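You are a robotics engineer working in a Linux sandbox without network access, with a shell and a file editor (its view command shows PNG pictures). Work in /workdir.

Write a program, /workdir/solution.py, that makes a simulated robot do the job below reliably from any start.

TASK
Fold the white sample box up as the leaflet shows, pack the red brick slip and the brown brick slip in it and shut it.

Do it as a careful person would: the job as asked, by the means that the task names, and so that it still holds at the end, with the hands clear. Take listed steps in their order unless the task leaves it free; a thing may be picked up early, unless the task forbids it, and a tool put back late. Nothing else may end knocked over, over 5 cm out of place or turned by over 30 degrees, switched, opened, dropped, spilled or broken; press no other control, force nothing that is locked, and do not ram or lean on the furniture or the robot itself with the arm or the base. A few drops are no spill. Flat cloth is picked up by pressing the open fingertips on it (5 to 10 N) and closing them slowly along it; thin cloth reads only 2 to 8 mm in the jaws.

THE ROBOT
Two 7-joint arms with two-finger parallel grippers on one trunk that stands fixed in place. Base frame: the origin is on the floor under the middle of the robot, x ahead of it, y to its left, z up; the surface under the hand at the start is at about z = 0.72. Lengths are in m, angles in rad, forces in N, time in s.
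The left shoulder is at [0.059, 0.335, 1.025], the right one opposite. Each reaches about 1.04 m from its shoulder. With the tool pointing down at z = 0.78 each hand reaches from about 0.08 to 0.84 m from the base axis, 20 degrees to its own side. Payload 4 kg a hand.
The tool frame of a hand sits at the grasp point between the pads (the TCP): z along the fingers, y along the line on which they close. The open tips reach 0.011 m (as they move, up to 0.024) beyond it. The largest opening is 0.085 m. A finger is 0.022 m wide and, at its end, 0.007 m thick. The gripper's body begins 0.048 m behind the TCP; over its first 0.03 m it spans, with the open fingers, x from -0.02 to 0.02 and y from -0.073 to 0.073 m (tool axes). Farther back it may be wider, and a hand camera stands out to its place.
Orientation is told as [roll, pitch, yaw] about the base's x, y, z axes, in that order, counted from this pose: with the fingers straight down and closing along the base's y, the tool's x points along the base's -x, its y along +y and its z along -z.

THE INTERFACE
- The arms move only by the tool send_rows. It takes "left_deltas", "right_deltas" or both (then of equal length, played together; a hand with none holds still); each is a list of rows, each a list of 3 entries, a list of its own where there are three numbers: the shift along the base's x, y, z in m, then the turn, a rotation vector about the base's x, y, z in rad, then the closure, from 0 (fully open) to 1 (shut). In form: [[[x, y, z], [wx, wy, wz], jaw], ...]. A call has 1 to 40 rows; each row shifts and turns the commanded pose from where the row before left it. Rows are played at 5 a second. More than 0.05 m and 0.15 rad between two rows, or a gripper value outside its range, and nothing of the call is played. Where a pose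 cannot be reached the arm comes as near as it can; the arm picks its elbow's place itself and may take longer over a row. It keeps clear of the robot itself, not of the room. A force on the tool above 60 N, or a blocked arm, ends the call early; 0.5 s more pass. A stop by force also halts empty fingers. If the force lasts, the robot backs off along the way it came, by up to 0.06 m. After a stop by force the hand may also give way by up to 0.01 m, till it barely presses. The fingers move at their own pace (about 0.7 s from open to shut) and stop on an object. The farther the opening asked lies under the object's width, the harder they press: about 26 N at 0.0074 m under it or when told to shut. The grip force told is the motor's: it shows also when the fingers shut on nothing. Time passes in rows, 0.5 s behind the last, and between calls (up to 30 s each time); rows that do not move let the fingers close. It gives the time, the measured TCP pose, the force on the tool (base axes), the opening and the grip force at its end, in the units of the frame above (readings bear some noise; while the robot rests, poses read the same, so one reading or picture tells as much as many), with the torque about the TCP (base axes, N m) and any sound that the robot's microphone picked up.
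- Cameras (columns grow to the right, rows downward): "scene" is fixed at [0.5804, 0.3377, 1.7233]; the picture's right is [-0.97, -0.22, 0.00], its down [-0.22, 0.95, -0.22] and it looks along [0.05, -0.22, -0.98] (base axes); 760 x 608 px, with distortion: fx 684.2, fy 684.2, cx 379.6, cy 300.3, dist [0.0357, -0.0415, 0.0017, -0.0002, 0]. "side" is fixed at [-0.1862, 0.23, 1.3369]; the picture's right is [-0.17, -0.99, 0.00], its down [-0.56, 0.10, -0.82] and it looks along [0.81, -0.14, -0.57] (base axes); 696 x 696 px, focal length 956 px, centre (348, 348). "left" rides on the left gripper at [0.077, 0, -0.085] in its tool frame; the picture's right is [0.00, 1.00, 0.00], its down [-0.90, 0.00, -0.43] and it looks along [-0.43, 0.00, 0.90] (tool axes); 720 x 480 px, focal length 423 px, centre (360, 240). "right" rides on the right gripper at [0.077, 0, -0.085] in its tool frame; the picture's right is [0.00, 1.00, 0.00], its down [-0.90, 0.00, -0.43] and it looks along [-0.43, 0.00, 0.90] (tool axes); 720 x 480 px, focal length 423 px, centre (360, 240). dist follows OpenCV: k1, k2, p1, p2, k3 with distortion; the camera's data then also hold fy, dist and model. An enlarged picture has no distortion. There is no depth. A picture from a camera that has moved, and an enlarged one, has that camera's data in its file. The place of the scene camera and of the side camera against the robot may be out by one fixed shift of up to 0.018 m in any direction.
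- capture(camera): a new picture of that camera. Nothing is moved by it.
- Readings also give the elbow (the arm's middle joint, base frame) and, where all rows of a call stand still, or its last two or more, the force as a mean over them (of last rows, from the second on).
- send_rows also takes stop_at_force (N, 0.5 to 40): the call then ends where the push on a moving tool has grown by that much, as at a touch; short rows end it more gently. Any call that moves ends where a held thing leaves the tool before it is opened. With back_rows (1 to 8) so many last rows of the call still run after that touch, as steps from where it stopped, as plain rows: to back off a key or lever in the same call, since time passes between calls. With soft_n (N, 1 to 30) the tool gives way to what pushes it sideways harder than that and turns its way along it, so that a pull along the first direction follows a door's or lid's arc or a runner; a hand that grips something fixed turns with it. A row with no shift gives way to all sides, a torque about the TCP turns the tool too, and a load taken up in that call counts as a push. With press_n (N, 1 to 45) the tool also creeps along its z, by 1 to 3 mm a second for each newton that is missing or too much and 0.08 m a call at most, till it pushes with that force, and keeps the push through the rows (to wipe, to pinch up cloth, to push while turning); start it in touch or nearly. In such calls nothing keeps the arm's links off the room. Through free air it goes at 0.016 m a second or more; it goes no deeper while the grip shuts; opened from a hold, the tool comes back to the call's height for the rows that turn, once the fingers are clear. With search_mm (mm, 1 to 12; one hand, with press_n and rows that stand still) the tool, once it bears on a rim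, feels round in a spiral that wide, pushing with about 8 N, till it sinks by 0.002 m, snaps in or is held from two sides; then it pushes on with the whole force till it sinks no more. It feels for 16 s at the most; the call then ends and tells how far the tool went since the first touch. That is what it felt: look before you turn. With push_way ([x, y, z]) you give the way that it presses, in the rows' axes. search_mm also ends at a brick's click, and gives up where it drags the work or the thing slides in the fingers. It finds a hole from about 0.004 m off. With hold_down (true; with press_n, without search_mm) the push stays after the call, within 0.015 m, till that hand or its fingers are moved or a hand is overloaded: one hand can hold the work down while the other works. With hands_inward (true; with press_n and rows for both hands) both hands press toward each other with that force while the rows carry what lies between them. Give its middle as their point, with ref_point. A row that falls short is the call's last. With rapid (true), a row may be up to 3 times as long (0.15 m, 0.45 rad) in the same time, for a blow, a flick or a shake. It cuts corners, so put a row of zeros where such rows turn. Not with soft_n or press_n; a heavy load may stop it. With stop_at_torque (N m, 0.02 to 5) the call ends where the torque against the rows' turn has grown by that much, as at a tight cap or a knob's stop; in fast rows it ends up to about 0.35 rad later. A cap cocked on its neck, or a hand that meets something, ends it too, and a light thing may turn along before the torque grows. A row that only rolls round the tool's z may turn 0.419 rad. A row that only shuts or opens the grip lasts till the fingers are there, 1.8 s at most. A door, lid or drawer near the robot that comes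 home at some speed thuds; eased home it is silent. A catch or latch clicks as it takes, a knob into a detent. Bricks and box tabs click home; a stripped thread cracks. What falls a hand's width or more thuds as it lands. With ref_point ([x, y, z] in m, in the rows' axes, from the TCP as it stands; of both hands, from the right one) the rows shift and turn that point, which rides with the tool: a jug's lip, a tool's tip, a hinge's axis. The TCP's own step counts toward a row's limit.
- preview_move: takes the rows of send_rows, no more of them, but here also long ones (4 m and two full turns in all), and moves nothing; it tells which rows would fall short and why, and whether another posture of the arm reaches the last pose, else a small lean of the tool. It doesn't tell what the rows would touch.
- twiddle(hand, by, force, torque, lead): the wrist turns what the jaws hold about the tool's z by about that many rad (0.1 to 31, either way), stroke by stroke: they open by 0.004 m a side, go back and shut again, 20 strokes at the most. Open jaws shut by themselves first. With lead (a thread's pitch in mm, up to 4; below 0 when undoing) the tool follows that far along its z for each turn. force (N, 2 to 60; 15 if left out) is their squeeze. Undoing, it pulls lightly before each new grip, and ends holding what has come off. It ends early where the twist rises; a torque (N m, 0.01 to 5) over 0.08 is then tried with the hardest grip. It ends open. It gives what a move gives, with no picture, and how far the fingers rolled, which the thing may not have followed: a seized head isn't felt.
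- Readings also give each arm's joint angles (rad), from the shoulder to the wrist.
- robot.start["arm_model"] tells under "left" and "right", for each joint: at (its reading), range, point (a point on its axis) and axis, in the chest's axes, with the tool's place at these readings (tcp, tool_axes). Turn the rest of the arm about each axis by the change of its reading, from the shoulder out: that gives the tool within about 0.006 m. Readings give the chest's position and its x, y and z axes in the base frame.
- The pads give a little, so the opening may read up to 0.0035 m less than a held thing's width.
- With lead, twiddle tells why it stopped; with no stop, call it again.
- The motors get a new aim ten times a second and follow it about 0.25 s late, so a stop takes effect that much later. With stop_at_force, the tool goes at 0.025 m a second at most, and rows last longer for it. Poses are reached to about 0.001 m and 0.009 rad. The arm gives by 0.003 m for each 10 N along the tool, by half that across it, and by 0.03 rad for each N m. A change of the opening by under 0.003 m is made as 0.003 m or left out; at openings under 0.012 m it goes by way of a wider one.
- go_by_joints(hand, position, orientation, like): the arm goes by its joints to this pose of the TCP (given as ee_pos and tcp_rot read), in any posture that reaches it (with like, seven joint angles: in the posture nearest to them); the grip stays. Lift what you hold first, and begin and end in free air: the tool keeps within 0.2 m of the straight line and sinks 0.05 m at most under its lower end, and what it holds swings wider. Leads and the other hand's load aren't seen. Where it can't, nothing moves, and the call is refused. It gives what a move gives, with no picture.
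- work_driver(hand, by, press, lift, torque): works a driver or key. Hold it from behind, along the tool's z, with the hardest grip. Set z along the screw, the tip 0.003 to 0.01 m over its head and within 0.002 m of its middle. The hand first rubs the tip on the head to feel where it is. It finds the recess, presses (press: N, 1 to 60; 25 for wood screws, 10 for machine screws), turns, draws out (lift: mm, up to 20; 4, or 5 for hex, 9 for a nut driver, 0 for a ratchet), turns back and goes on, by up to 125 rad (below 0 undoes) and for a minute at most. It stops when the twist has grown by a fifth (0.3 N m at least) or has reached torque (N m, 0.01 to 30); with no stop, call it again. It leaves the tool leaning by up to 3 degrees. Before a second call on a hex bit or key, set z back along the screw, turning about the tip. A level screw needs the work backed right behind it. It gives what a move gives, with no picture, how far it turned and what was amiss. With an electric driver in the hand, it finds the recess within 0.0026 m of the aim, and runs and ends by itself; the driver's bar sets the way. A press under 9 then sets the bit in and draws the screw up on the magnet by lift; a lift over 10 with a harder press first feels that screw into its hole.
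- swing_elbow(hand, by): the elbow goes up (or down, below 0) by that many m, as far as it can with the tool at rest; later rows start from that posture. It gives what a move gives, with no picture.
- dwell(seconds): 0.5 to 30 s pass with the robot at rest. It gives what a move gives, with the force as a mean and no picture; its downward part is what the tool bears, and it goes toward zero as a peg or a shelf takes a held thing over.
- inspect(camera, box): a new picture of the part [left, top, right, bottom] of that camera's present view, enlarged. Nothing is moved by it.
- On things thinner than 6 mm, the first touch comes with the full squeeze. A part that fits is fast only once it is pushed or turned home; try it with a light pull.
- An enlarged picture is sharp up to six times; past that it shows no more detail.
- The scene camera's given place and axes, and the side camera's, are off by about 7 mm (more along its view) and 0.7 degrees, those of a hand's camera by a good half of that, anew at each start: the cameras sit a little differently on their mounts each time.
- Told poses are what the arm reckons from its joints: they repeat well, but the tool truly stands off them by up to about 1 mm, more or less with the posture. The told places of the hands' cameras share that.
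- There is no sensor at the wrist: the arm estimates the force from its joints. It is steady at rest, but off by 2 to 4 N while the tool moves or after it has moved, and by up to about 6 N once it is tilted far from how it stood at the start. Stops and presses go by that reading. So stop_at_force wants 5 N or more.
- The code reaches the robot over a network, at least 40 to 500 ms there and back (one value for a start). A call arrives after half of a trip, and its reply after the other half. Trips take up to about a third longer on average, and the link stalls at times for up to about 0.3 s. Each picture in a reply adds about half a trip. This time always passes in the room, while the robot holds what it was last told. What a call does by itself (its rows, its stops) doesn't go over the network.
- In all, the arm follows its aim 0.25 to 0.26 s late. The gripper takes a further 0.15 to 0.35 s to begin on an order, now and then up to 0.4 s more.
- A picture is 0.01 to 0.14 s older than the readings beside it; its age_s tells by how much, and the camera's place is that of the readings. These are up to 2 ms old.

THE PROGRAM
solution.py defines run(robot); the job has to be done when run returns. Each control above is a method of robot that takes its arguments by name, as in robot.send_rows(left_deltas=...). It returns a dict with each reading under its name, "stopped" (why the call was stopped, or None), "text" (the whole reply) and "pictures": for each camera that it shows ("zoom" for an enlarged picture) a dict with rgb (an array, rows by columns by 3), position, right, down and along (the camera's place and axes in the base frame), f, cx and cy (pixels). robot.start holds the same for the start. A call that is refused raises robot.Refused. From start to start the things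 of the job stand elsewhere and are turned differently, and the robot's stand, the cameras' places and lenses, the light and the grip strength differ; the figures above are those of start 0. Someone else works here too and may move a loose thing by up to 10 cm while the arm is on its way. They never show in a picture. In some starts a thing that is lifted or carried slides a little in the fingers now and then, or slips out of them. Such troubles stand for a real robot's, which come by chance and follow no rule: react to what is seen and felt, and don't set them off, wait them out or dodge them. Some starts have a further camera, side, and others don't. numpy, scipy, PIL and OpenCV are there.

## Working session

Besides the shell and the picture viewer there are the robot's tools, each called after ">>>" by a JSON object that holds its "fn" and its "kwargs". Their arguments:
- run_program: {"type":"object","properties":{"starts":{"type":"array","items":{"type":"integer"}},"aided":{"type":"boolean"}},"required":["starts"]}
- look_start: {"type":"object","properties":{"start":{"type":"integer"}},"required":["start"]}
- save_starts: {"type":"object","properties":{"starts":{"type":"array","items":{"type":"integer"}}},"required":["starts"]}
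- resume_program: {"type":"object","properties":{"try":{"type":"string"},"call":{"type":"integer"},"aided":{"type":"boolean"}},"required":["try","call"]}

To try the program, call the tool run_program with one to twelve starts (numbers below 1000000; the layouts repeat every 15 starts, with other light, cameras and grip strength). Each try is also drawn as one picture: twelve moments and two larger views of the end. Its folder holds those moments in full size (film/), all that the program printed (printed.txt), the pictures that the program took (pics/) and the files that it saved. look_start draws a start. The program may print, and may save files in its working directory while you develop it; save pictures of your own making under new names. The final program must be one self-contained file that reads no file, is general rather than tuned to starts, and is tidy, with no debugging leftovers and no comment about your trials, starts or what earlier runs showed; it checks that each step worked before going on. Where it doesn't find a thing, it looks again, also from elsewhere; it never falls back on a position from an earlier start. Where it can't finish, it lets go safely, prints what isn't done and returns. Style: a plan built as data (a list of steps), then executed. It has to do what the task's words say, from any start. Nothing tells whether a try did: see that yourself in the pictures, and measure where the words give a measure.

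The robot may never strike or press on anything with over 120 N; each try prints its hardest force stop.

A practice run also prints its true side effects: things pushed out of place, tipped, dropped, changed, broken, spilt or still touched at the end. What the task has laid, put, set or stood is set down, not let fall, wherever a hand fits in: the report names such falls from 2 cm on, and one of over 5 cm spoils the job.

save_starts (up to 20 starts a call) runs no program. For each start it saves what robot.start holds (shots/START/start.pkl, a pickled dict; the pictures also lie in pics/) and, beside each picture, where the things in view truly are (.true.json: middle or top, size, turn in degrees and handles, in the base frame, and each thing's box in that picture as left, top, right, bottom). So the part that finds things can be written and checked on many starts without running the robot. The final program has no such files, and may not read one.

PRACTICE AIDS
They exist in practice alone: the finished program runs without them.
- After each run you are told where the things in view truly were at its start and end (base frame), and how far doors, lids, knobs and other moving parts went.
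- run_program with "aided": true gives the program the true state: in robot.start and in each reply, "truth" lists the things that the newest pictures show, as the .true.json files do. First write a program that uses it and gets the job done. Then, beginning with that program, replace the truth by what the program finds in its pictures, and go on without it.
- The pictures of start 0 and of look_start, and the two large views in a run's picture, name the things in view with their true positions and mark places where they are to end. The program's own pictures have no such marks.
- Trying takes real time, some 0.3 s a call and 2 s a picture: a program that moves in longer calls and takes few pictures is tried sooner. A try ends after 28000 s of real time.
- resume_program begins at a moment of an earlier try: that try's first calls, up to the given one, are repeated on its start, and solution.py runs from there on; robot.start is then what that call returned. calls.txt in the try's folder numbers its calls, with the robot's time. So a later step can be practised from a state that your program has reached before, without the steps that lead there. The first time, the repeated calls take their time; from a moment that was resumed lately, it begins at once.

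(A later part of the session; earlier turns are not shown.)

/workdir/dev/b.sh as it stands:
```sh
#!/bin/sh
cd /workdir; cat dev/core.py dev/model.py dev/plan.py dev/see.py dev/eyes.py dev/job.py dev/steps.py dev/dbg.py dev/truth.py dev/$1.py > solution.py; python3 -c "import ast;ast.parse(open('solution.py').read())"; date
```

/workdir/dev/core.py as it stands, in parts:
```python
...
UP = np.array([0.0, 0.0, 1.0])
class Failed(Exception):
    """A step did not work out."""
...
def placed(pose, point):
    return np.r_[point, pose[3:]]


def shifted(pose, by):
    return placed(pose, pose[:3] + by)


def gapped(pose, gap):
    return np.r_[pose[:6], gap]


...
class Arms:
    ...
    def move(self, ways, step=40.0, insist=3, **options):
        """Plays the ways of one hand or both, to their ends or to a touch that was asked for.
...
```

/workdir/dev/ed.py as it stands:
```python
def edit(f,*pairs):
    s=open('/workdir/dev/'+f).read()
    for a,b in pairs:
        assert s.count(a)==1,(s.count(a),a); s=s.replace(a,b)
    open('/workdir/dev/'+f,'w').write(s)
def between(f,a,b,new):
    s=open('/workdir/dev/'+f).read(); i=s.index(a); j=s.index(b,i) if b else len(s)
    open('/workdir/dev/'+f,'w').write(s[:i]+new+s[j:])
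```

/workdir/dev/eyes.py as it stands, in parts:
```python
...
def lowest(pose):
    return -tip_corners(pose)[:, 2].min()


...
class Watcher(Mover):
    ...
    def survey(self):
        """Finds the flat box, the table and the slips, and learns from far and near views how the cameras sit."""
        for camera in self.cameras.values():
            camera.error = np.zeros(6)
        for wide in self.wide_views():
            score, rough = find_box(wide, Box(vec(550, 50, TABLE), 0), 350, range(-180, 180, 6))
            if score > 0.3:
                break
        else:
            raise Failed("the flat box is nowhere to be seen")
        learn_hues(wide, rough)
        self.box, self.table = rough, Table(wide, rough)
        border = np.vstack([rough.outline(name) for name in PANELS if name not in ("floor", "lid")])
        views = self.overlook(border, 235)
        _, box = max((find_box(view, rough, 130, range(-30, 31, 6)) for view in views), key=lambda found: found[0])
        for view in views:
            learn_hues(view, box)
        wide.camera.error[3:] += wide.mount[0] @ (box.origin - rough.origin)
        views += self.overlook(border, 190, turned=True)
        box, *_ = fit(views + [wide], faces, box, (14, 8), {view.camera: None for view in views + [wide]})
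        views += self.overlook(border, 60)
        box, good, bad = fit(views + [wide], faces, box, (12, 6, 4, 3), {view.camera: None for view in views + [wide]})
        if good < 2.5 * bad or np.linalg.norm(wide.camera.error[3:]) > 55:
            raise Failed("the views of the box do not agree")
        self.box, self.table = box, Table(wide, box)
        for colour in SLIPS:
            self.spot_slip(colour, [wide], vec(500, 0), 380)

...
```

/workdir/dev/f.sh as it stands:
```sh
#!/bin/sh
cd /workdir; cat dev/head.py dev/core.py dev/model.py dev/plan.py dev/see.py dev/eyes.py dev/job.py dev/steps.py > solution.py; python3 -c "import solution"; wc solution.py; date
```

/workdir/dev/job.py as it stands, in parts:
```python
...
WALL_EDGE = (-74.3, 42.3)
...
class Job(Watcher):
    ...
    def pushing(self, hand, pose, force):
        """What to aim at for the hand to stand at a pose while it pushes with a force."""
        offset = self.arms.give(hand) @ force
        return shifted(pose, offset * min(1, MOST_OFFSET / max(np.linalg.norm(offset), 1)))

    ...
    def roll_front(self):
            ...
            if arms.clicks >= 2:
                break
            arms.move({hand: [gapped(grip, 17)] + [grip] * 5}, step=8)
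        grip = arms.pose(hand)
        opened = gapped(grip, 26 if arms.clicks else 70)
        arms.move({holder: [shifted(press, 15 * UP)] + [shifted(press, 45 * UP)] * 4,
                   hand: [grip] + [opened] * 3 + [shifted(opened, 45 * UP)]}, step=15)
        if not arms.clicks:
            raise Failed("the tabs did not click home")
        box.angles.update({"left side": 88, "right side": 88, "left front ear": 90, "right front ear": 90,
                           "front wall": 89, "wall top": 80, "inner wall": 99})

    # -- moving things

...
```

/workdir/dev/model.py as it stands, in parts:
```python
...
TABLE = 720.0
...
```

```bash
cd /workdir; python3 - <<'E'
import sys; sys.path.insert(0,'dev')
from ed import *
edit('eyes.py',("if good < 2.5 * bad or","if good < 1.8 * bad or"))
edit('job.py',("""            raise Failed("the tabs did not click home")
""","""            raise Failed("the tabs did not click home")
        top = placed(gapped(grip, 0), (*grip[:2], TABLE + WALL_EDGE[1] + lowest(grip)))
        above = shifted(top, 22 * UP)
        arms.move({hand: [above] * 4 + [top] + [self.pushing(hand, top, -36 * UP)] * 3 + [top, above]}, step=8)
"""))
E
dev/b.sh e2; cat dev/mk.py; cat dev/model.py | head -90
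```

```text
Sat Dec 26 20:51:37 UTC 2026
# mk.py run call first_step [last_step] : builds a resume program from a logged look
import sys,glob,pickle,base64,zlib,os
d=glob.glob('/workdir/runs/'+sys.argv[1]+'*')[0]; call=int(sys.argv[2])
src=open(d+'/origin.txt').read().strip() if os.path.exists(d+'/origin.txt') else d
data=pickle.load(open(d+'/data.pkl','rb')); nxt=[e for e in data if e['call']>call]; e=nxt[0] if nxt else data[-1]
sv=pickle.load(open(src+'/survey.pkl','rb')); t=sv['table']
import numpy as np
t={k:(v.astype(np.float16) if k in('inside','clear') else v) for k,v in t.items() if k not in('plan','other','grid')}
blob=base64.b85encode(zlib.compress(pickle.dumps((e['errors'],e['belief'],t,src)))).decode()
last=sys.argv[4] if len(sys.argv)>4 else ''
open('/workdir/dev/er.py','w').write('''def run(robot):
    import base64, zlib
    errors, belief, t, src = pickle.loads(zlib.decompress(base64.b85decode(%r)))
    open('origin.txt','w').write(src)
    J = Dev(robot); J.cameras = {k: Camera((0.4, 4)) for k in errors}; J.robot.n = %d
    for k, (e, h) in errors.items(): J.cameras[k].error, J.cameras[k].hues = e, h
    J.box = Box(*belief); J.table = T = Table.__new__(Table); T.grid = Grid(vec(600, 50), 600, 3)
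    T.inside, T.clear = np.float32(t['inside']), np.float32(t['clear']); T.leaflet = Leaflet(t['leaflet']['origin'], t['leaflet']['yaw'])
    J.arms.clicks = 2
    if 'white sample box' in J.robot.T and J.box.angles['front wall'] > 80: J.box.angles.update({'wall top': 80, 'inner wall': 99})
    J.look({})
    print('left:', [s[0] for s in execute_steps(J, PLAN[%s:%s])][:1])
''' % (blob,call,sys.argv[3],last))
os.system('/workdir/dev/b.sh er')


# ---------------------------------------------------------------- the things
# The box's frame: origin on the table under the middle of the floor, y toward the lid, x to the right.
# Each panel: its parent, the way out from its hinge, the hinge's distance that way, its flat outline.

TABLE = 720.0
CARD = 3.0
CREASE = 250.0
SLIPS = ("red", "brown")


def mirrored(outline):
    return [(-x, y) for x, y in reversed(outline)]


def symmetric(half):
    return half + mirrored(half)


SIDE = [(81.5, -70.6), (121, -70.6), (121, 70.6), (81.5, 70.6)]
FRONT_EAR = [(84.5, -70.6), (84.5, -120), (109.5, -120), (119, -99.5), (119, -70.6)]
BACK_EAR = [(84.5, 70.6), (119, 70.6), (119, 95.5), (109, 116.2), (84.5, 116.2)]
WING = [(77.2, 118.5), (84, 120.4), (93, 128), (101.4, 140), (107.3, 152), (107.3, 232.3), (77.2, 243.8)]
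PANELS = {
    "floor": (None, None, None, symmetric([(81.5, -74), (81.5, 74)])),
    "right side": ("floor", (1, 0), 81.5, SIDE),
    "left side": ("floor", (-1, 0), 81.5, mirrored(SIDE)),
    "right front ear": ("right side", (0, -1), 70.6, FRONT_EAR),
    "left front ear": ("left side", (0, -1), 70.6, mirrored(FRONT_EAR)),
    "right back ear": ("right side", (0, 1), 70.6, BACK_EAR),
    "left back ear": ("left side", (0, 1), 70.6, mirrored(BACK_EAR)),
    "front wall": ("floor", (0, -1), 74.0, symmetric([(83.5, -113.3), (83.5, -74)])),
    "wall top": ("front wall", (0, -1), 113.3, symmetric([(79, -120), (79, -113.3)])),
    "inner wall": ("wall top", (0, -1), 120.0,
                   symmetric([(28, -156.5), (30, -159.5), (59, -159.5), (61, -156.5), (76, -156.5), (79, -120)])),
    "back wall": ("floor", (0, 1), 74.0, symmetric([(81.5, 74), (81.5, 113.2)])),
    "lid": ("back wall", (0, 1), 113.2, symmetric([(77.2, 113.2), (77.2, 251.2)])),
    "right lid wing": ("lid", (1, 0), 77.2, WING),
    "left lid wing": ("lid", (-1, 0), 77.2, mirrored(WING)),
    "lid flap": ("lid", (0, 1), 251.2, symmetric([(71, 251.2), (60, 281)])),
}


def along_outline(outline, spacing):
    """Points spread along a closed outline, and the outward normals there."""
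    corners = np.array(outline, float)
    points, normals = [], []
    for a, b in zip(corners, np.roll(corners, -1, 0)):
        count = max(int(np.linalg.norm(b - a) / spacing + 0.5), 1)
        points += [a + (b - a) * (i + 0.5) / count for i in range(count)]
        normals += [unit(vec(b[1] - a[1], a[0] - b[0]))] * count
    return np.array(points), np.array(normals)


@functools.lru_cache(None)
def rim(outline, thickness):
    """Points along the edges of both faces of a slab, and the way that the edge runs at each."""
    points, normals = along_outline(outline, 7)
    return (np.vstack([np.c_[points, [face * thickness / 2] * len(points)] for face in (-1, 1)]),
            np.tile(np.cross(UP, np.c_[normals, [0] * len(points)]), (2, 1)))


@functools.lru_cache(None)
def bounds(outline, thickness):
    """The outward normals of the planes that bound a slab, and how far out they lie."""
    corners = cv2.convexHull(np.float32(outline))[:, 0]
    normals = (np.roll(corners, -1, 0) - corners)[:, ::-1] * (1, -1)
    limits = np.r_[(normals * corners).sum(1), thickness / 2, thickness / 2]
    return np.vstack([np.pad(normals, ((0, 0), (0, 1))), UP, -UP]), limits


@functools.lru_cache(None)
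def blank():
    """The flat box short of its cut edges, in cells of a quarter of a millimetre around the middle one."""
    cells = np.zeros((2401, 2401), np.uint8)
    for *_, outline in PANELS.values():
        cv2.fillPoly(cells, [np.int32(4 * np.array(outline) + 1200.5)], 1)
    return cv2.erode(cells, np.ones((3, 3))) > 0


class Thing:
    """Something made of slabs, each a rotation, a shift, a flat outline and a thickness."""
    JOINTS = ()

    def __init__(self, origin, yaw, angles=None):
        self.origin, self.yaw = np.array(origin, float), float(yaw)
        self.angles = {**dict.fromkeys(self.JOINTS, 0.0), **(angles or {})}

    def folded(self, angles):
```

>>> {"fn": "run_program", "kwargs": {"starts": [1001,2012,2029,2046], "aided": true}}

```text
start 1001: the program ran to its end; ended at 625 s after 278 calls; force stops 0; side effects: none; picture: runs/081_start1001/film.png
truly, at the start (base frame, m): white sample box middle [0.591, 0.161, 0.721], turned -72.0 degrees; red brick slip middle [0.413, 0.035, 0.73], turned -106.0 degrees; white sample box inside top [0.592, 0.161, 0.723], turned -72.0 degrees; brown brick slip middle [0.522, -0.185, 0.73], turned -135.0 degrees; white sample box left side middle [0.559, 0.257, 0.721], turned to 0.0 degrees (shut 90.0, open 0.0); white sample box left front ear middle [0.469, 0.227, 0.721], turned to 0.0 degrees (shut 90.0, open 0.0); white sample box left back ear middle [0.647, 0.286, 0.721], turned to 0.0 degrees (shut 90.0, open 0.0); white sample box front wall middle [0.502, 0.131, 0.721], turned to -0.0 degrees (shut 90.0, open 0.0); white sample box wall top middle [0.48, 0.124, 0.721], turned to 0.0 degrees (shut 90.0, open 0.0); white sample box back wall middle [0.68, 0.191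, 0.721], turned to -0.0 degrees (shut 90.0, open 0.0); white sample box inner wall middle [0.459, 0.117, 0.721], turned to 0.0 degrees (shut 90.0, open 0.0); white sample box left lid wing middle [0.737, 0.306, 0.721], turned to 0.0 degrees (shut 90.0, open 0.0); white sample box right front ear middle [0.533, 0.035, 0.721], turned to 0.0 degrees (shut 90.0, open 0.0); white sample box lid middle [0.764, 0.219, 0.721], turned to 0.0 degrees (shut 90.0, open 0.0); white sample box right side middle [0.623, 0.065, 0.721], turned to 0.0 degrees (shut 90.0, open 0.0); white sample box right back ear middle [0.711, 0.095, 0.721], turned to 0.0 degrees (shut 90.0, open 0.0)
truly, at the end (base frame, m): white sample box middle [0.449, 0.01, 0.721], turned -36.0 degrees; red brick slip middle [0.424, 0.039, 0.733], turned -128.0 degrees; white sample box inside top [0.45, 0.011, 0.723], turned -36.0 degrees; brown brick slip middle [0.476, -0.005, 0.733], turned -126.0 degrees; white sample box wall top middle [0.407, -0.047, 0.761], turned to 89.1 degrees (shut 90.0, open 0.0); white sample box front wall middle [0.405, -0.05, 0.741], turned to 89.2 degrees (shut 90.0, open 0.0); white sample box lid flap middle [0.412, -0.041, 0.742], turned to 85.0 degrees (shut 90.0, open 0.0); white sample box inner wall middle [0.409, -0.044, 0.741], turned to 89.9 degrees (shut 90.0, open 0.0); white sample box left front ear middle [0.361, -0.013, 0.741], turned to 89.5 degrees (shut 90.0, open 0.0); white sample box lid middle [0.453, 0.016, 0.759], turned to 94.4 degrees (shut 90.0, open 0.0); white sample box left back ear middle [0.443, 0.102, 0.741], turned to 89.2 degrees (shut 90.0, open 0.0); white sample box right front ear middle [0.453, -0.081, 0.741], turned to 89.5 degrees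 (shut 90.0, open 0.0); white sample box left lid wing middle [0.39, 0.06, 0.744], turned to 89.1 degrees (shut 90.0, open 0.0); white sample box left side middle [0.383, 0.058, 0.741], turned to 89.5 degrees (shut 90.0, open 0.0); white sample box back wall middle [0.493, 0.07, 0.741], turned to 86.8 degrees (shut 90.0, open 0.0); white sample box right lid wing middle [0.513, -0.032, 0.744], turned to 91.9 degrees (shut 90.0, open 0.0)
truly, parts that move: white sample box left side turns from 90 (shut) to 0 (open) degrees: 0 at the start, 0 to 160.9 on the way, 89.5 at the end; white sample box left front ear turns from 90 (shut) to 0 (open) degrees: 0 at the start, -76.9 to 148.6 on the way, 89.5 at the end; white sample box left back ear turns from 90 (shut) to 0 (open) degrees: 0 at the start, -76.9 to 165.7 on the way, 89.2 at the end; white sample box front wall turns from 90 (shut) to 0 (open) degrees: -0 at the start, -0.2 to 90.7 on the way, 89.2 at the end; white sample box wall top turns from 90 (shut) to 0 (open) degrees: 0 at the start, 0 to 93.6 on the way, 89.1 at the end; white sample box back wall turns from 90 (shut) to 0 (open) degrees: -0 at the start, -0.8 to 90.6 on the way, 86.8 at the end; white sample box inner wall turns from 90 (shut) to 0 (open) degrees: 0 at the start, 0 to 124.5 on the way, 89.9 at the end; white sample box left lid wing turns from 90 (shut) to 0 (open) degrees: 0 at the start, 0 to 172 on the way, 89.1 at the end
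pack the brown slip: the hands find no free way
left: []

start 2012: the program ran to its end; ended at 486 s after 235 calls; force stops 0; side effects: none; picture: runs/081_start2012/film.png
truly, at the start (base frame, m): white sample box middle [0.596, 0.158, 0.721], turned -73.0 degrees; red brick slip middle [0.381, -0.023, 0.73], turned 143.0 degrees; white sample box inside top [0.598, 0.158, 0.723], turned -73.0 degrees; brown brick slip middle [0.522, -0.074, 0.73], turned 40.0 degrees; white sample box left side middle [0.566, 0.254, 0.721], turned to 0.0 degrees (shut 90.0, open 0.0); white sample box left front ear middle [0.475, 0.225, 0.721], turned to 0.0 degrees (shut 90.0, open 0.0); white sample box left back ear middle [0.654, 0.282, 0.721], turned to 0.0 degrees (shut 90.0, open 0.0); white sample box front wall middle [0.506, 0.129, 0.721], turned to -0.0 degrees (shut 90.0, open 0.0); white sample box wall top middle [0.485, 0.123, 0.721], turned to 0.0 degrees (shut 90.0, open 0.0); white sample box inner wall middle [0.463, 0.116, 0.721], turned to 0.0 degrees (shut 90.0, open 0.0); white sample box back wall middle [0.685, 0.186, 0.721], turned to -0.0 degrees (shut 90.0, open 0.0); white sample box left lid wing middle [0.745, 0.3, 0.721], turned to 0.0 degrees (shut 90.0, open 0.0); white sample box right front ear middle [0.536, 0.033, 0.721], turned to 0.0 degrees (shut 90.0, open 0.0); white sample box lid middle [0.77, 0.212, 0.721], turned to 0.0 degrees (shut 90.0, open 0.0); white sample box right side middle [0.626, 0.061, 0.721], turned to 0.0 degrees (shut 90.0, open 0.0); white sample box right back ear middle [0.715, 0.089, 0.721], turned to 0.0 degrees (shut 90.0, open 0.0)
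truly, at the end (base frame, m): white sample box middle [0.406, 0.072, 0.721], turned -74.0 degrees; red brick slip middle [0.405, 0.109, 0.733], turned -168.0 degrees; white sample box inside top [0.407, 0.072, 0.723], turned -74.0 degrees; brown brick slip middle [0.422, 0.042, 0.733], turned 18.0 degrees; white sample box wall top middle [0.337, 0.052, 0.761], turned to 86.8 degrees (shut 90.0, open 0.0); white sample box right front ear middle [0.353, -0.003, 0.741], turned to 89.5 degrees (shut 90.0, open 0.0); white sample box left back ear middle [0.458, 0.148, 0.741], turned to 89.7 degrees (shut 90.0, open 0.0); white sample box front wall middle [0.334, 0.052, 0.741], turned to 89.2 degrees (shut 90.0, open 0.0); white sample box inner wall middle [0.341, 0.053, 0.742], turned to 92.1 degrees (shut 90.0, open 0.0); white sample box lid flap middle [0.344, 0.054, 0.741], turned to 88.8 degrees (shut 90.0, open 0.0); white sample box left lid wing middle [0.387, 0.147, 0.743], turned to 89.8 degrees (shut 90.0, open 0.0); white sample box left side middle [0.384, 0.15, 0.741], turned to 89.2 degrees (shut 90.0, open 0.0); white sample box right lid wing middle [0.429, -0.002, 0.743], turned to 90.2 degrees (shut 90.0, open 0.0); white sample box right side middle [0.428, -0.007, 0.741], turned to 89.2 degrees (shut 90.0, open 0.0); white sample box lid middle [0.41, 0.073, 0.758], turned to 91.6 degrees (shut 90.0, open 0.0); white sample box back wall middle [0.477, 0.092, 0.741], turned to 90.4 degrees (shut 90.0, open 0.0)
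truly, parts that move: white sample box left side turns from 90 (shut) to 0 (open) degrees: 0 at the start, 0 to 161.1 on the way, 89.2 at the end; white sample box left front ear turns from 90 (shut) to 0 (open) degrees: 0 at the start, -78 to 149.6 on the way, 89.5 at the end; white sample box left back ear turns from 90 (shut) to 0 (open) degrees: 0 at the start, -78 to 163.6 on the way, 89.7 at the end; white sample box front wall turns from 90 (shut) to 0 (open) degrees: -0 at the start, -0.1 to 90.7 on the way, 89.2 at the end; white sample box wall top turns from 90 (shut) to 0 (open) degrees: 0 at the start, 0 to 90.7 on the way, 86.8 at the end; white sample box inner wall turns from 90 (shut) to 0 (open) degrees: 0 at the start, 0 to 125.1 on the way, 92.1 at the end; white sample box back wall turns from 90 (shut) to 0 (open) degrees: -0 at the start, -0.7 to 90.6 on the way, 90.4 at the end; white sample box left lid wing turns from 90 (shut) to 0 (open) degrees: 0 at the start, 0 to 172 on the way, 89.8 at the end
left: []

start 2029: the program ran to its end; ended at 532 s after 261 calls; force stops 0; side effects: none; picture: runs/081_start2029/film.png
truly, at the start (base frame, m): white sample box middle [0.55, 0.057, 0.721], turned -53.0 degrees; red brick slip middle [0.37, -0.039, 0.73], turned 128.0 degrees; white sample box inside top [0.551, 0.058, 0.723], turned -53.0 degrees; brown brick slip middle [0.505, -0.145, 0.73], turned -18.0 degrees; white sample box left back ear middle [0.564, 0.194, 0.721], turned to 0.0 degrees (shut 90.0, open 0.0); white sample box left side middle [0.489, 0.138, 0.721], turned to 0.0 degrees (shut 90.0, open 0.0); white sample box left lid wing middle [0.643, 0.241, 0.721], turned to 0.0 degrees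 (shut 90.0, open 0.0); white sample box left front ear middle [0.413, 0.081, 0.721], turned to 0.0 degrees (shut 90.0, open 0.0); white sample box back wall middle [0.625, 0.113, 0.721], turned to -0.0 degrees (shut 90.0, open 0.0); white sample box right front ear middle [0.534, -0.08, 0.721], turned to 0.0 degrees (shut 90.0, open 0.0); white sample box lid middle [0.696, 0.167, 0.721], turned to 0.0 degrees (shut 90.0, open 0.0); white sample box front wall middle [0.475, 0.001, 0.721], turned to -0.0 degrees (shut 90.0, open 0.0); white sample box wall top middle [0.457, -0.013, 0.721], turned to 0.0 degrees (shut 90.0, open 0.0); white sample box inner wall middle [0.438, -0.026, 0.721], turned to 0.0 degrees (shut 90.0, open 0.0); white sample box lid flap middle [0.763, 0.217, 0.721], turned to 0.0 degrees (shut 90.0, open 0.0); white sample box right back ear middle [0.685, 0.032, 0.721], turned to 0.0 degrees (shut 90.0, open 0.0)
truly, at the end (base frame, m): white sample box middle [0.467, -0.035, 0.721], turned -36.0 degrees; red brick slip middle [0.444, -0.012, 0.733], turned -127.0 degrees; white sample box inside top [0.468, -0.034, 0.723], turned -36.0 degrees; brown brick slip middle [0.495, -0.048, 0.733], turned 54.0 degrees; white sample box wall top middle [0.425, -0.092, 0.761], turned to 89.0 degrees (shut 90.0, open 0.0); white sample box front wall middle [0.423, -0.095, 0.741], turned to 89.2 degrees (shut 90.0, open 0.0); white sample box lid flap middle [0.43, -0.086, 0.743], turned to 85.3 degrees (shut 90.0, open 0.0); white sample box inner wall middle [0.427, -0.089, 0.741], turned to 90.0 degrees (shut 90.0, open 0.0); white sample box left front ear middle [0.379, -0.058, 0.741], turned to 89.5 degrees (shut 90.0, open 0.0); white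 sample box lid middle [0.471, -0.029, 0.759], turned to 94.0 degrees (shut 90.0, open 0.0); white sample box left back ear middle [0.461, 0.057, 0.741], turned to 89.2 degrees (shut 90.0, open 0.0); white sample box right front ear middle [0.471, -0.126, 0.741], turned to 89.5 degrees (shut 90.0, open 0.0); white sample box left lid wing middle [0.407, 0.014, 0.745], turned to 89.2 degrees (shut 90.0, open 0.0); white sample box left side middle [0.401, 0.013, 0.741], turned to 89.5 degrees (shut 90.0, open 0.0); white sample box back wall middle [0.511, 0.025, 0.741], turned to 86.8 degrees (shut 90.0, open 0.0); white sample box right lid wing middle [0.531, -0.077, 0.745], turned to 91.7 degrees (shut 90.0, open 0.0)
truly, parts that move: white sample box left back ear turns from 90 (shut) to 0 (open) degrees: 0 at the start, -73.9 to 161.9 on the way, 89.2 at the end; white sample box left side turns from 90 (shut) to 0 (open) degrees: 0 at the start, 0 to 160.8 on the way, 89.5 at the end; white sample box left lid wing turns from 90 (shut) to 0 (open) degrees: 0 at the start, 0 to 172 on the way, 89.2 at the end; white sample box left front ear turns from 90 (shut) to 0 (open) degrees: 0 at the start, -73.9 to 152.9 on the way, 89.5 at the end; white sample box back wall turns from 90 (shut) to 0 (open) degrees: -0 at the start, -0.7 to 90.6 on the way, 86.8 at the end; white sample box right front ear turns from 90 (shut) to 0 (open) degrees: 0 at the start, -74.2 to 151.7 on the way, 89.5 at the end; white sample box lid turns from 90 (shut) to 0 (open) degrees: 0 at the start, -0.2 to 94 on the way, 94 at the end; white sample box front wall turns from 90 (shut) to 0 (open) degrees: -0 at the start, -0.2 to 90.7 on the way, 89.2 at the end
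left: []

start 2046: the program ran to its end; ended at 504 s after 251 calls; force stops 0; side effects: none; picture: runs/081_start2046/film.png
truly, at the start (base frame, m): white sample box middle [0.594, 0.032, 0.721], turned -42.0 degrees; red brick slip middle [0.327, 0.013, 0.73], turned 174.0 degrees; white sample box inside top [0.595, 0.033, 0.723], turned -42.0 degrees; brown brick slip middle [0.497, -0.154, 0.73], turned -8.0 degrees; white sample box left back ear middle [0.581, 0.168, 0.722], turned to 0.0 degrees (shut 90.0, open 0.0); white sample box left side middle [0.519, 0.1, 0.721], turned to -0.0 degrees (shut 90.0, open 0.0); white sample box left lid wing middle [0.649, 0.23, 0.721], turned to 0.0 degrees (shut 90.0, open 0.0); white sample box inner wall middle [0.5, -0.071, 0.721], turned to 0.0 degrees (shut 90.0, open 0.0); white sample box right front ear middle [0.605, -0.106, 0.721], turned to 0.0 degrees (shut 90.0, open 0.0); white sample box wall top middle [0.515, -0.055, 0.721], turned to 0.0 degrees (shut 90.0, open 0.0); white sample box front wall middle [0.531, -0.038, 0.721], turned to -0.0 degrees (shut 90.0, open 0.0); white sample box left front ear middle [0.455, 0.029, 0.721], turned to 0.0 degrees (shut 90.0, open 0.0); white sample box back wall middle [0.656, 0.101, 0.721], turned to -0.0 degrees (shut 90.0, open 0.0); white sample box lid middle [0.716, 0.167, 0.721], turned to 0.0 degrees (shut 90.0, open 0.0); white sample box right side middle [0.669, -0.036, 0.721], turned to 0.0 degrees (shut 90.0, open 0.0); white sample box lid flap middle [0.772, 0.23, 0.721], turned to 0.0 degrees (shut 90.0, open 0.0)
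truly, at the end (base frame, m): white sample box middle [0.403, 0.005, 0.721], turned -60.0 degrees; red brick slip middle [0.387, 0.038, 0.733], turned -149.0 degrees; white sample box inside top [0.404, 0.006, 0.723], turned -60.0 degrees; brown brick slip middle [0.424, -0.013, 0.733], turned 31.0 degrees; white sample box left back ear middle [0.434, 0.092, 0.741], turned to 89.2 degrees (shut 90.0, open 0.0); white sample box right back ear middle [0.494, -0.01, 0.741], turned to 89.2 degrees (shut 90.0, open 0.0); white sample box right lid wing middle [0.445, -0.059, 0.746], turned to 91.2 degrees (shut 90.0, open 0.0); white sample box right side middle [0.444, -0.065, 0.741], turned to 89.4 degrees (shut 90.0, open 0.0); white sample box left lid wing middle [0.368, 0.074, 0.746], turned to 89.1 degrees (shut 90.0, open 0.0); white sample box back wall middle [0.468, 0.043, 0.741], turned to 86.7 degrees (shut 90.0, open 0.0); white sample box left side middle [0.361, 0.076, 0.741], turned to 89.4 degrees (shut 90.0, open 0.0); white sample box lid middle [0.409, 0.009, 0.76], turned to 93.5 degrees (shut 90.0, open 0.0); white sample box right front ear middle [0.37, -0.08, 0.741], turned to 89.5 degrees (shut 90.0, open 0.0); white sample box wall top middle [0.341, -0.031, 0.761], turned to 88.2 degrees (shut 90.0, open 0.0); white sample box lid flap middle [0.348, -0.026, 0.745], turned to 85.7 degrees (shut 90.0, open 0.0); white sample box left front ear middle [0.312, 0.019, 0.741], turned to 89.5 degrees (shut 90.0, open 0.0)
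truly, parts that move: white sample box left back ear turns from 90 (shut) to 0 (open) degrees: 0 at the start, -75.7 to 163.4 on the way, 89.2 at the end; white sample box left side turns from 90 (shut) to 0 (open) degrees: -0 at the start, -0 to 160.7 on the way, 89.4 at the end; white sample box left lid wing turns from 90 (shut) to 0 (open) degrees: 0 at the start, 0 to 172 on the way, 89.1 at the end; white sample box inner wall turns from 90 (shut) to 0 (open) degrees: 0 at the start, 0 to 124.7 on the way, 90.7 at the end; white sample box right front ear turns from 90 (shut) to 0 (open) degrees: 0 at the start, -77.9 to 151.1 on the way, 89.5 at the end; white sample box wall top turns from 90 (shut) to 0 (open) degrees: 0 at the start, 0 to 93.1 on the way, 88.2 at the end; white sample box front wall turns from 90 (shut) to 0 (open) degrees: -0 at the start, -0.1 to 91.6 on the way, 89.2 at the end; white sample box left front ear turns from 90 (shut) to 0 (open) degrees: 0 at the start, -75.7 to 158.9 on the way, 89.5 at the end
left: []
```

```bash
cd /workdir; grep -n -B16 -A24 "no free way" runs/081_start1001/log.txt | cut -c1-200
```

```text
167- ~ locate has_moved good 94 bad 23 shift 2.4
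168- #160 t=376 approach:1163 l[39,4,54] F[0,0,-1] w15 r[395,-244,290] F[2,0,0] w0  
169- #161 t=379 push_aside:1624 l[33,5,55] F[-1,-1,-2] w50 r[395,-244,290] F[2,0,0] w0  Y=166 A=-72
170- #162 t=383 travel:1012 l[-88,142,209] F[-1,-1,-0] w0 r[75,-139,209] F[2,0,-0] w0 room 73 
171- ~ locate look good 278 bad 117 shift 2.7
172-LOOK t=383 box[588,166,-72] err[-1.0,-2.5] 1.1 fw=89-6 wt=92-19 iw=87+7 brown[313,-174] e2 red[-30,9] e2
173-== pack the brown slip (call 164)
174-  choose grasp left [523,-186,724,0,0,46] [600,139,723,0,0,19]
175- #165 t=389 travel:1012 l[313,-174,94] F[1,-1,-3] w66 r[386,-341,180] F[0,0,0] w0 room 51 
176- #167 t=391 grasp:1579 l[311,-173,32] F[0,1,-1] w66 r[386,-341,180] F[0,0,0] w0  
177-  [168] stopped in row 6 (left hand): the force on the tool changed by as much as was asked; the commanded pose now lies on the row's line, as far along as the tool got
178- #168 t=393 lower:222 l[317,-171,19] F[-2,1,0] w66 r[386,-341,180] F[0,0,0] w0  
179-  [169] stopped in row 4 (left hand): the force on the tool changed by as much as was asked; the commanded pose now lies on the row's line, as far along as the tool got
180- #169 t=394 lower:222 l[318,-170,18] F[-1,1,2] w67 r[386,-341,180] F[1,0,1] w0  
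181- #170 t=396 let_go:1821 l[316,-171,18] F[-1,-2,2] w80 r[386,-341,180] F[1,0,1] w0  
182- #171 t=398 let_go:1823 l[316,-171,88] F[-2,0,-0] w79 r[386,-341,180] F[0,0,1] w0  
183:!! pack the brown slip: the hands find no free way
184- #172 t=400 let_go:1823 l[316,-171,110] F[0,-1,-2] w79 r[386,-341,180] F[1,0,0] w0  
185- #173 t=404 travel:1012 l[-89,141,210] F[-1,-1,-2] w0 r[78,-140,210] F[1,0,-1] w0 room 45 
186- ~ locate look good 273 bad 123 shift 0.2
187-LOOK t=404 box[588,166,-72] err[-0.8,-2.6] 1.1 fw=89-6 wt=92-19 iw=87+7 red[-30,9] e2
188-== pack the brown slip (call 175)
189- #176 t=409 travel:1012 l[-426,37,300] F[-3,-1,-1] w0 r[400,-239,290] F[-1,0,-0] w0 room 53 
190- #178 t=414 travel:1012 l[251,-165,149] F[0,0,-1] w0 r[508,-190,151] F[1,1,0] w0 room 26 
191-  tilted brown [381,-182,10] [114,0,0] true [380,-179,10] yaw -66 tilt 0
192-  choose grasp right [539,-254,725,-6,-6,44] [600,139,725,-8,-3,19]
193- #181 t=422 travel:1012 l[-427,36,300] F[-1,-1,-1] w0 r[381,-183,95] F[0,0,-0] w66 room 25 
194- #183 t=423 grasp:1579 l[-426,36,300] F[-1,0,-1] w0 r[380,-180,33] F[2,-1,0] w66  
195- #184 t=425 lower:222 l[-426,37,300] F[-1,0,-1] w0 r[380,-181,4] F[3,0,-0] w66  
196- #185 t=427 grasp:1581 l[-426,37,300] F[-1,0,-1] w0 r[381,-181,2] F[3,1,-2] w50  
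197- #186 t=433 carry:1591 l[-426,37,300] F[0,1,-2] w0 r[29,5,50] F[2,1,-2] w50  
198- ~ locate has_moved good 214 bad 61 shift 1.8
199-  [189] stopped in row 11 (right hand): the force on the tool changed by as much as was asked; the commanded pose now lies on the row's line, as far along as the tool got
200- #189 t=437 lower:222 l[-426,37,300] F[0,0,-1] w0 r[29,5,15] F[2,2,-2] w50  Y=168
201- #190 t=438 lower:222 l[-426,36,300] F[0,0,-1] w0 r[30,6,5] F[3,0,5] w50  
202- #191 t=441 carry:1603 l[-426,37,300] F[0,0,-2] w0 r[31,5,55] F[0,0,0] w56  
203- #192 t=445 travel:1012 l[-89,142,210] F[-1,-2,1] w0 r[98,-82,209] F[-1,0,-0] w0 room 86 
204- ~ locate look good 298 bad 99 shift 6.5
205-LOOK t=445 box[588,168,-72] err[-0.7,3.1] 1.0 fw=89-6 wt=92-19 iw=87+7 red[-35,5] e2 brown[28,-2] e4
206-== bring the lid within reach (call 194)
207-  choose draw_near right [524,147,746,0,0,-71] [409,-48,746,0,0,-36]
```

```bash
cd /workdir; dev/f.sh; grep -n '.\{121,\}' solution.py; cp solution.py dev/final_082.py; head -8 solution.py
```

```text
  1926  12829 100113 solution.py
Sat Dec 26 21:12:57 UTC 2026
"""Folds the white sample box, packs the two brick slips in it and shuts it.

The box is a model of hinged panels that is fitted to the cameras' pictures. For each fold one hand
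holds the box down while the other bends a panel; PLAN, at the end, lists the steps and their checks.
Lengths are in mm, angles in degrees and forces in N.
"""
import collections
import copy
```

>>> {"fn": "run_program", "kwargs": {"starts": [3000,3016,3048,3080,3112,3128,3144,3160,3192,3208]}}

```text
start 3000: the program ran to its end; ended at 590 s after 241 calls; force stops 0; side effects: none; picture: runs/082_start3000/film.png
truly, at the start (base frame, m): white sample box middle [0.588, 0.101, 0.721], turned -33.0 degrees; red brick slip middle [0.321, 0.01, 0.73], turned -124.0 degrees; white sample box inside top [0.589, 0.103, 0.723], turned -33.0 degrees; brown brick slip middle [0.49, -0.16, 0.73], turned 125.0 degrees; white sample box left side middle [0.503, 0.156, 0.721], turned to 0.0 degrees (shut 90.0, open 0.0); white sample box left back ear middle [0.554, 0.234, 0.721], turned to 0.0 degrees (shut 90.0, open 0.0); white sample box back wall middle [0.639, 0.18, 0.721], turned to -0.0 degrees (shut 90.0, open 0.0); white sample box left front ear middle [0.452, 0.076, 0.721], turned to 0.0 degrees (shut 90.0, open 0.0); white sample box left lid wing middle [0.612, 0.306, 0.721], turned to 0.0 degrees (shut 90.0, open 0.0); white sample box inner wall middle [0.512, -0.016, 0.721], turned to 0.0 degrees (shut 90.0, open 0.0); white sample box right front ear middle [0.621, -0.033, 0.721], turned to 0.0 degrees (shut 90.0, open 0.0); white sample box wall top middle [0.525, 0.003, 0.721], turned to 0.0 degrees (shut 90.0, open 0.0); white sample box front wall middle [0.537, 0.022, 0.721], turned to -0.0 degrees (shut 90.0, open 0.0); white sample box lid middle [0.687, 0.254, 0.721], turned to 0.0 degrees (shut 90.0, open 0.0); white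 sample box right side middle [0.673, 0.046, 0.721], turned to 0.0 degrees (shut 90.0, open 0.0); white sample box right back ear middle [0.723, 0.124, 0.721], turned to 0.0 degrees (shut 90.0, open 0.0)
truly, at the end (base frame, m): white sample box middle [0.455, -0.042, 0.721], turned -36.0 degrees; red brick slip middle [0.427, -0.016, 0.733], turned -125.0 degrees; white sample box inside top [0.456, -0.04, 0.723], turned -36.0 degrees; brown brick slip middle [0.484, -0.055, 0.733], turned 55.0 degrees; white sample box wall top middle [0.413, -0.099, 0.761], turned to 87.2 degrees (shut 90.0, open 0.0); white sample box front wall middle [0.411, -0.102, 0.741], turned to 89.2 degrees (shut 90.0, open 0.0); white sample box inner wall middle [0.415, -0.096, 0.742], turned to 91.8 degrees (shut 90.0, open 0.0); white sample box left front ear middle [0.366, -0.065, 0.741], turned to 89.5 degrees (shut 90.0, open 0.0); white sample box lid flap middle [0.417, -0.093, 0.74], turned to 88.5 degrees (shut 90.0, open 0.0); white sample box lid middle [0.458, -0.038, 0.758], turned to 91.8 degrees (shut 90.0, open 0.0); white sample box right front ear middle [0.459, -0.133, 0.741], turned to 89.5 degrees (shut 90.0, open 0.0); white sample box left back ear middle [0.448, 0.051, 0.741], turned to 89.8 degrees (shut 90.0, open 0.0); white sample box left lid wing middle [0.394, 0.006, 0.743], turned to 90.8 degrees (shut 90.0, open 0.0); white sample box left side middle [0.389, 0.007, 0.741], turned to 89.2 degrees (shut 90.0, open 0.0); white sample box back wall middle [0.498, 0.018, 0.741], turned to 90.4 degrees (shut 90.0, open 0.0); white sample box right lid wing middle [0.518, -0.084, 0.743], turned to 93.2 degrees (shut 90.0, open 0.0)
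truly, parts that move: white sample box left side turns from 90 (shut) to 0 (open) degrees: 0 at the start, 0 to 160.3 on the way, 89.2 at the end; white sample box left back ear turns from 90 (shut) to 0 (open) degrees: 0 at the start, -72 to 160.9 on the way, 89.8 at the end; white sample box back wall turns from 90 (shut) to 0 (open) degrees: -0 at the start, -0.9 to 90.6 on the way, 90.4 at the end; white sample box left front ear turns from 90 (shut) to 0 (open) degrees: 0 at the start, -72 to 153.7 on the way, 89.5 at the end; white sample box left lid wing turns from 90 (shut) to 0 (open) degrees: 0 at the start, 0 to 172 on the way, 90.8 at the end; white sample box inner wall turns from 90 (shut) to 0 (open) degrees: 0 at the start, 0 to 124.5 on the way, 91.8 at the end; white sample box right front ear turns from 90 (shut) to 0 (open) degrees: 0 at the start, -76.6 to 150.5 on the way, 89.5 at the end; white sample box wall top turns from 90 (shut) to 0 (open) degrees: 0 at the start, 0 to 90.7 on the way, 87.2 at the end
The box is packed and shut.

start 3016: the program ran to its end; ended at 554 s after 240 calls; force stops 0; side effects: none; picture: runs/082_start3016/film.png
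truly, at the start (base frame, m): white sample box middle [0.573, 0.022, 0.721], turned -76.0 degrees; red brick slip middle [0.345, 0.044, 0.73], turned -159.0 degrees; white sample box inside top [0.574, 0.023, 0.723], turned -76.0 degrees; brown brick slip middle [0.336, -0.087, 0.73], turned -149.0 degrees; white sample box left side middle [0.548, 0.12, 0.721], turned to 0.0 degrees (shut 90.0, open 0.0); white sample box left front ear middle [0.456, 0.097, 0.721], turned to 0.0 degrees (shut 90.0, open 0.0); leaflet middle [0.708, -0.273, 0.853], turned -174.0 degrees; white sample box left back ear middle [0.638, 0.143, 0.721], turned to 0.0 degrees (shut 90.0, open 0.0); white sample box right front ear middle [0.505, -0.099, 0.721], turned to 0.0 degrees (shut 90.0, open 0.0); white sample box front wall middle [0.482, -0.001, 0.721], turned to -0.0 degrees (shut 90.0, open 0.0); white sample box wall top middle [0.459, -0.006, 0.721], turned to 0.0 degrees (shut 90.0, open 0.0); white sample box back wall middle [0.663, 0.045, 0.721], turned to -0.0 degrees (shut 90.0, open 0.0); white sample box inner wall middle [0.438, -0.012, 0.721], turned to 0.0 degrees (shut 90.0, open 0.0); white sample box right side middle [0.597, -0.076, 0.721], turned to 0.0 degrees (shut 90.0, open 0.0); white sample box left lid wing middle [0.729, 0.156, 0.721], turned to 0.0 degrees (shut 90.0, open 0.0); white sample box lid middle [0.749, 0.067, 0.721], turned to -0.0 degrees (shut 90.0, open 0.0)
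truly, at the end (base frame, m): white sample box middle [0.386, -0.04, 0.721], turned -68.0 degrees; red brick slip middle [0.379, -0.008, 0.733], turned -158.0 degrees; white sample box inside top [0.388, -0.039, 0.723], turned -68.0 degrees; brown brick slip middle [0.403, -0.066, 0.733], turned -158.0 degrees; white sample box right lid wing middle [0.42, -0.109, 0.746], turned to 91.4 degrees (shut 90.0, open 0.0); white sample box right side middle [0.417, -0.116, 0.741], turned to 89.3 degrees (shut 90.0, open 0.0); white sample box wall top middle [0.32, -0.067, 0.761], turned to 87.7 degrees (shut 90.0, open 0.0); white sample box right front ear middle [0.342, -0.12, 0.741], turned to 89.5 degrees (shut 90.0, open 0.0); white sample box lid middle [0.393, -0.037, 0.76], turned to 93.4 degrees (shut 90.0, open 0.0); white sample box left back ear middle [0.43, 0.042, 0.741], turned to 89.2 degrees (shut 90.0, open 0.0); white sample box lid flap middle [0.328, -0.064, 0.745], turned to 85.8 degrees (shut 90.0, open 0.0); white sample box inner wall middle [0.324, -0.065, 0.742], turned to 91.2 degrees (shut 90.0, open 0.0); white sample box front wall middle [0.317, -0.068, 0.741], turned to 89.2 degrees (shut 90.0, open 0.0); white sample box left lid wing middle [0.361, 0.033, 0.746], turned to 90.3 degrees (shut 90.0, open 0.0); white sample box right back ear middle [0.474, -0.068, 0.741], turned to 89.2 degrees (shut 90.0, open 0.0); white sample box left side middle [0.355, 0.036, 0.741], turned to 89.3 degrees (shut 90.0, open 0.0)
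truly, parts that move: white sample box left side turns from 90 (shut) to 0 (open) degrees: 0 at the start, 0 to 161.1 on the way, 89.3 at the end; white sample box left front ear turns from 90 (shut) to 0 (open) degrees: 0 at the start, -77.6 to 154 on the way, 89.5 at the end; white sample box left back ear turns from 90 (shut) to 0 (open) degrees: 0 at the start, -77.6 to 163.5 on the way, 89.2 at the end; white sample box right front ear turns from 90 (shut) to 0 (open) degrees: 0 at the start, -78.9 to 151.7 on the way, 89.5 at the end; white sample box front wall turns from 90 (shut) to 0 (open) degrees: -0 at the start, -0.1 to 90.8 on the way, 89.2 at the end; white sample box wall top turns from 90 (shut) to 0 (open) degrees: 0 at the start, -0.6 to 91.3 on the way, 87.7 at the end; white sample box back wall turns from 90 (shut) to 0 (open) degrees: -0 at the start, -0.8 to 90.6 on the way, 86.8 at the end; white sample box inner wall turns from 90 (shut) to 0 (open) degrees: 0 at the start, -0.6 to 129.6 on the way, 91.2 at the end
The box is packed and shut.

start 3048: the program ran to its end; ended at 616 s after 260 calls; force stops 0; side effects: none; picture: runs/082_start3048/film.png
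truly, at the start (base frame, m): white sample box middle [0.565, 0.07, 0.721], turned -60.0 degrees; red brick slip middle [0.367, -0.01, 0.73], turned -78.0 degrees; white sample box inside top [0.567, 0.071, 0.723], turned -60.0 degrees; brown brick slip middle [0.52, -0.137, 0.73], turned 169.0 degrees; white sample box left back ear middle [0.595, 0.204, 0.721], turned to 0.0 degrees (shut 90.0, open 0.0); white sample box left side middle [0.514, 0.157, 0.721], turned to 0.0 degrees (shut 90.0, open 0.0); white sample box right front ear middle [0.534, -0.065, 0.721], turned to 0.0 degrees (shut 90.0, open 0.0); white sample box left lid wing middle [0.679, 0.242, 0.721], turned to 0.0 degrees (shut 90.0, open 0.0); white sample box left front ear middle [0.432, 0.109, 0.721], turned to 0.0 degrees (shut 90.0, open 0.0); white sample box back wall middle [0.646, 0.117, 0.721], turned to -0.0 degrees (shut 90.0, open 0.0); white sample box inner wall middle [0.445, 0.0, 0.721], turned to 0.0 degrees (shut 90.0, open 0.0); white sample box right side middle [0.616, -0.018, 0.721], turned to 0.0 degrees (shut 90.0, open 0.0); white sample box wall top middle [0.464, 0.011, 0.721], turned to 0.0 degrees (shut 90.0, open 0.0); white sample box front wall middle [0.484, 0.023, 0.721], turned to -0.0 degrees (shut 90.0, open 0.0); white sample box lid middle [0.723, 0.162, 0.721], turned to 0.0 degrees (shut 90.0, open 0.0); white sample box right back ear middle [0.696, 0.03, 0.721], turned to 0.0 degrees (shut 90.0, open 0.0)
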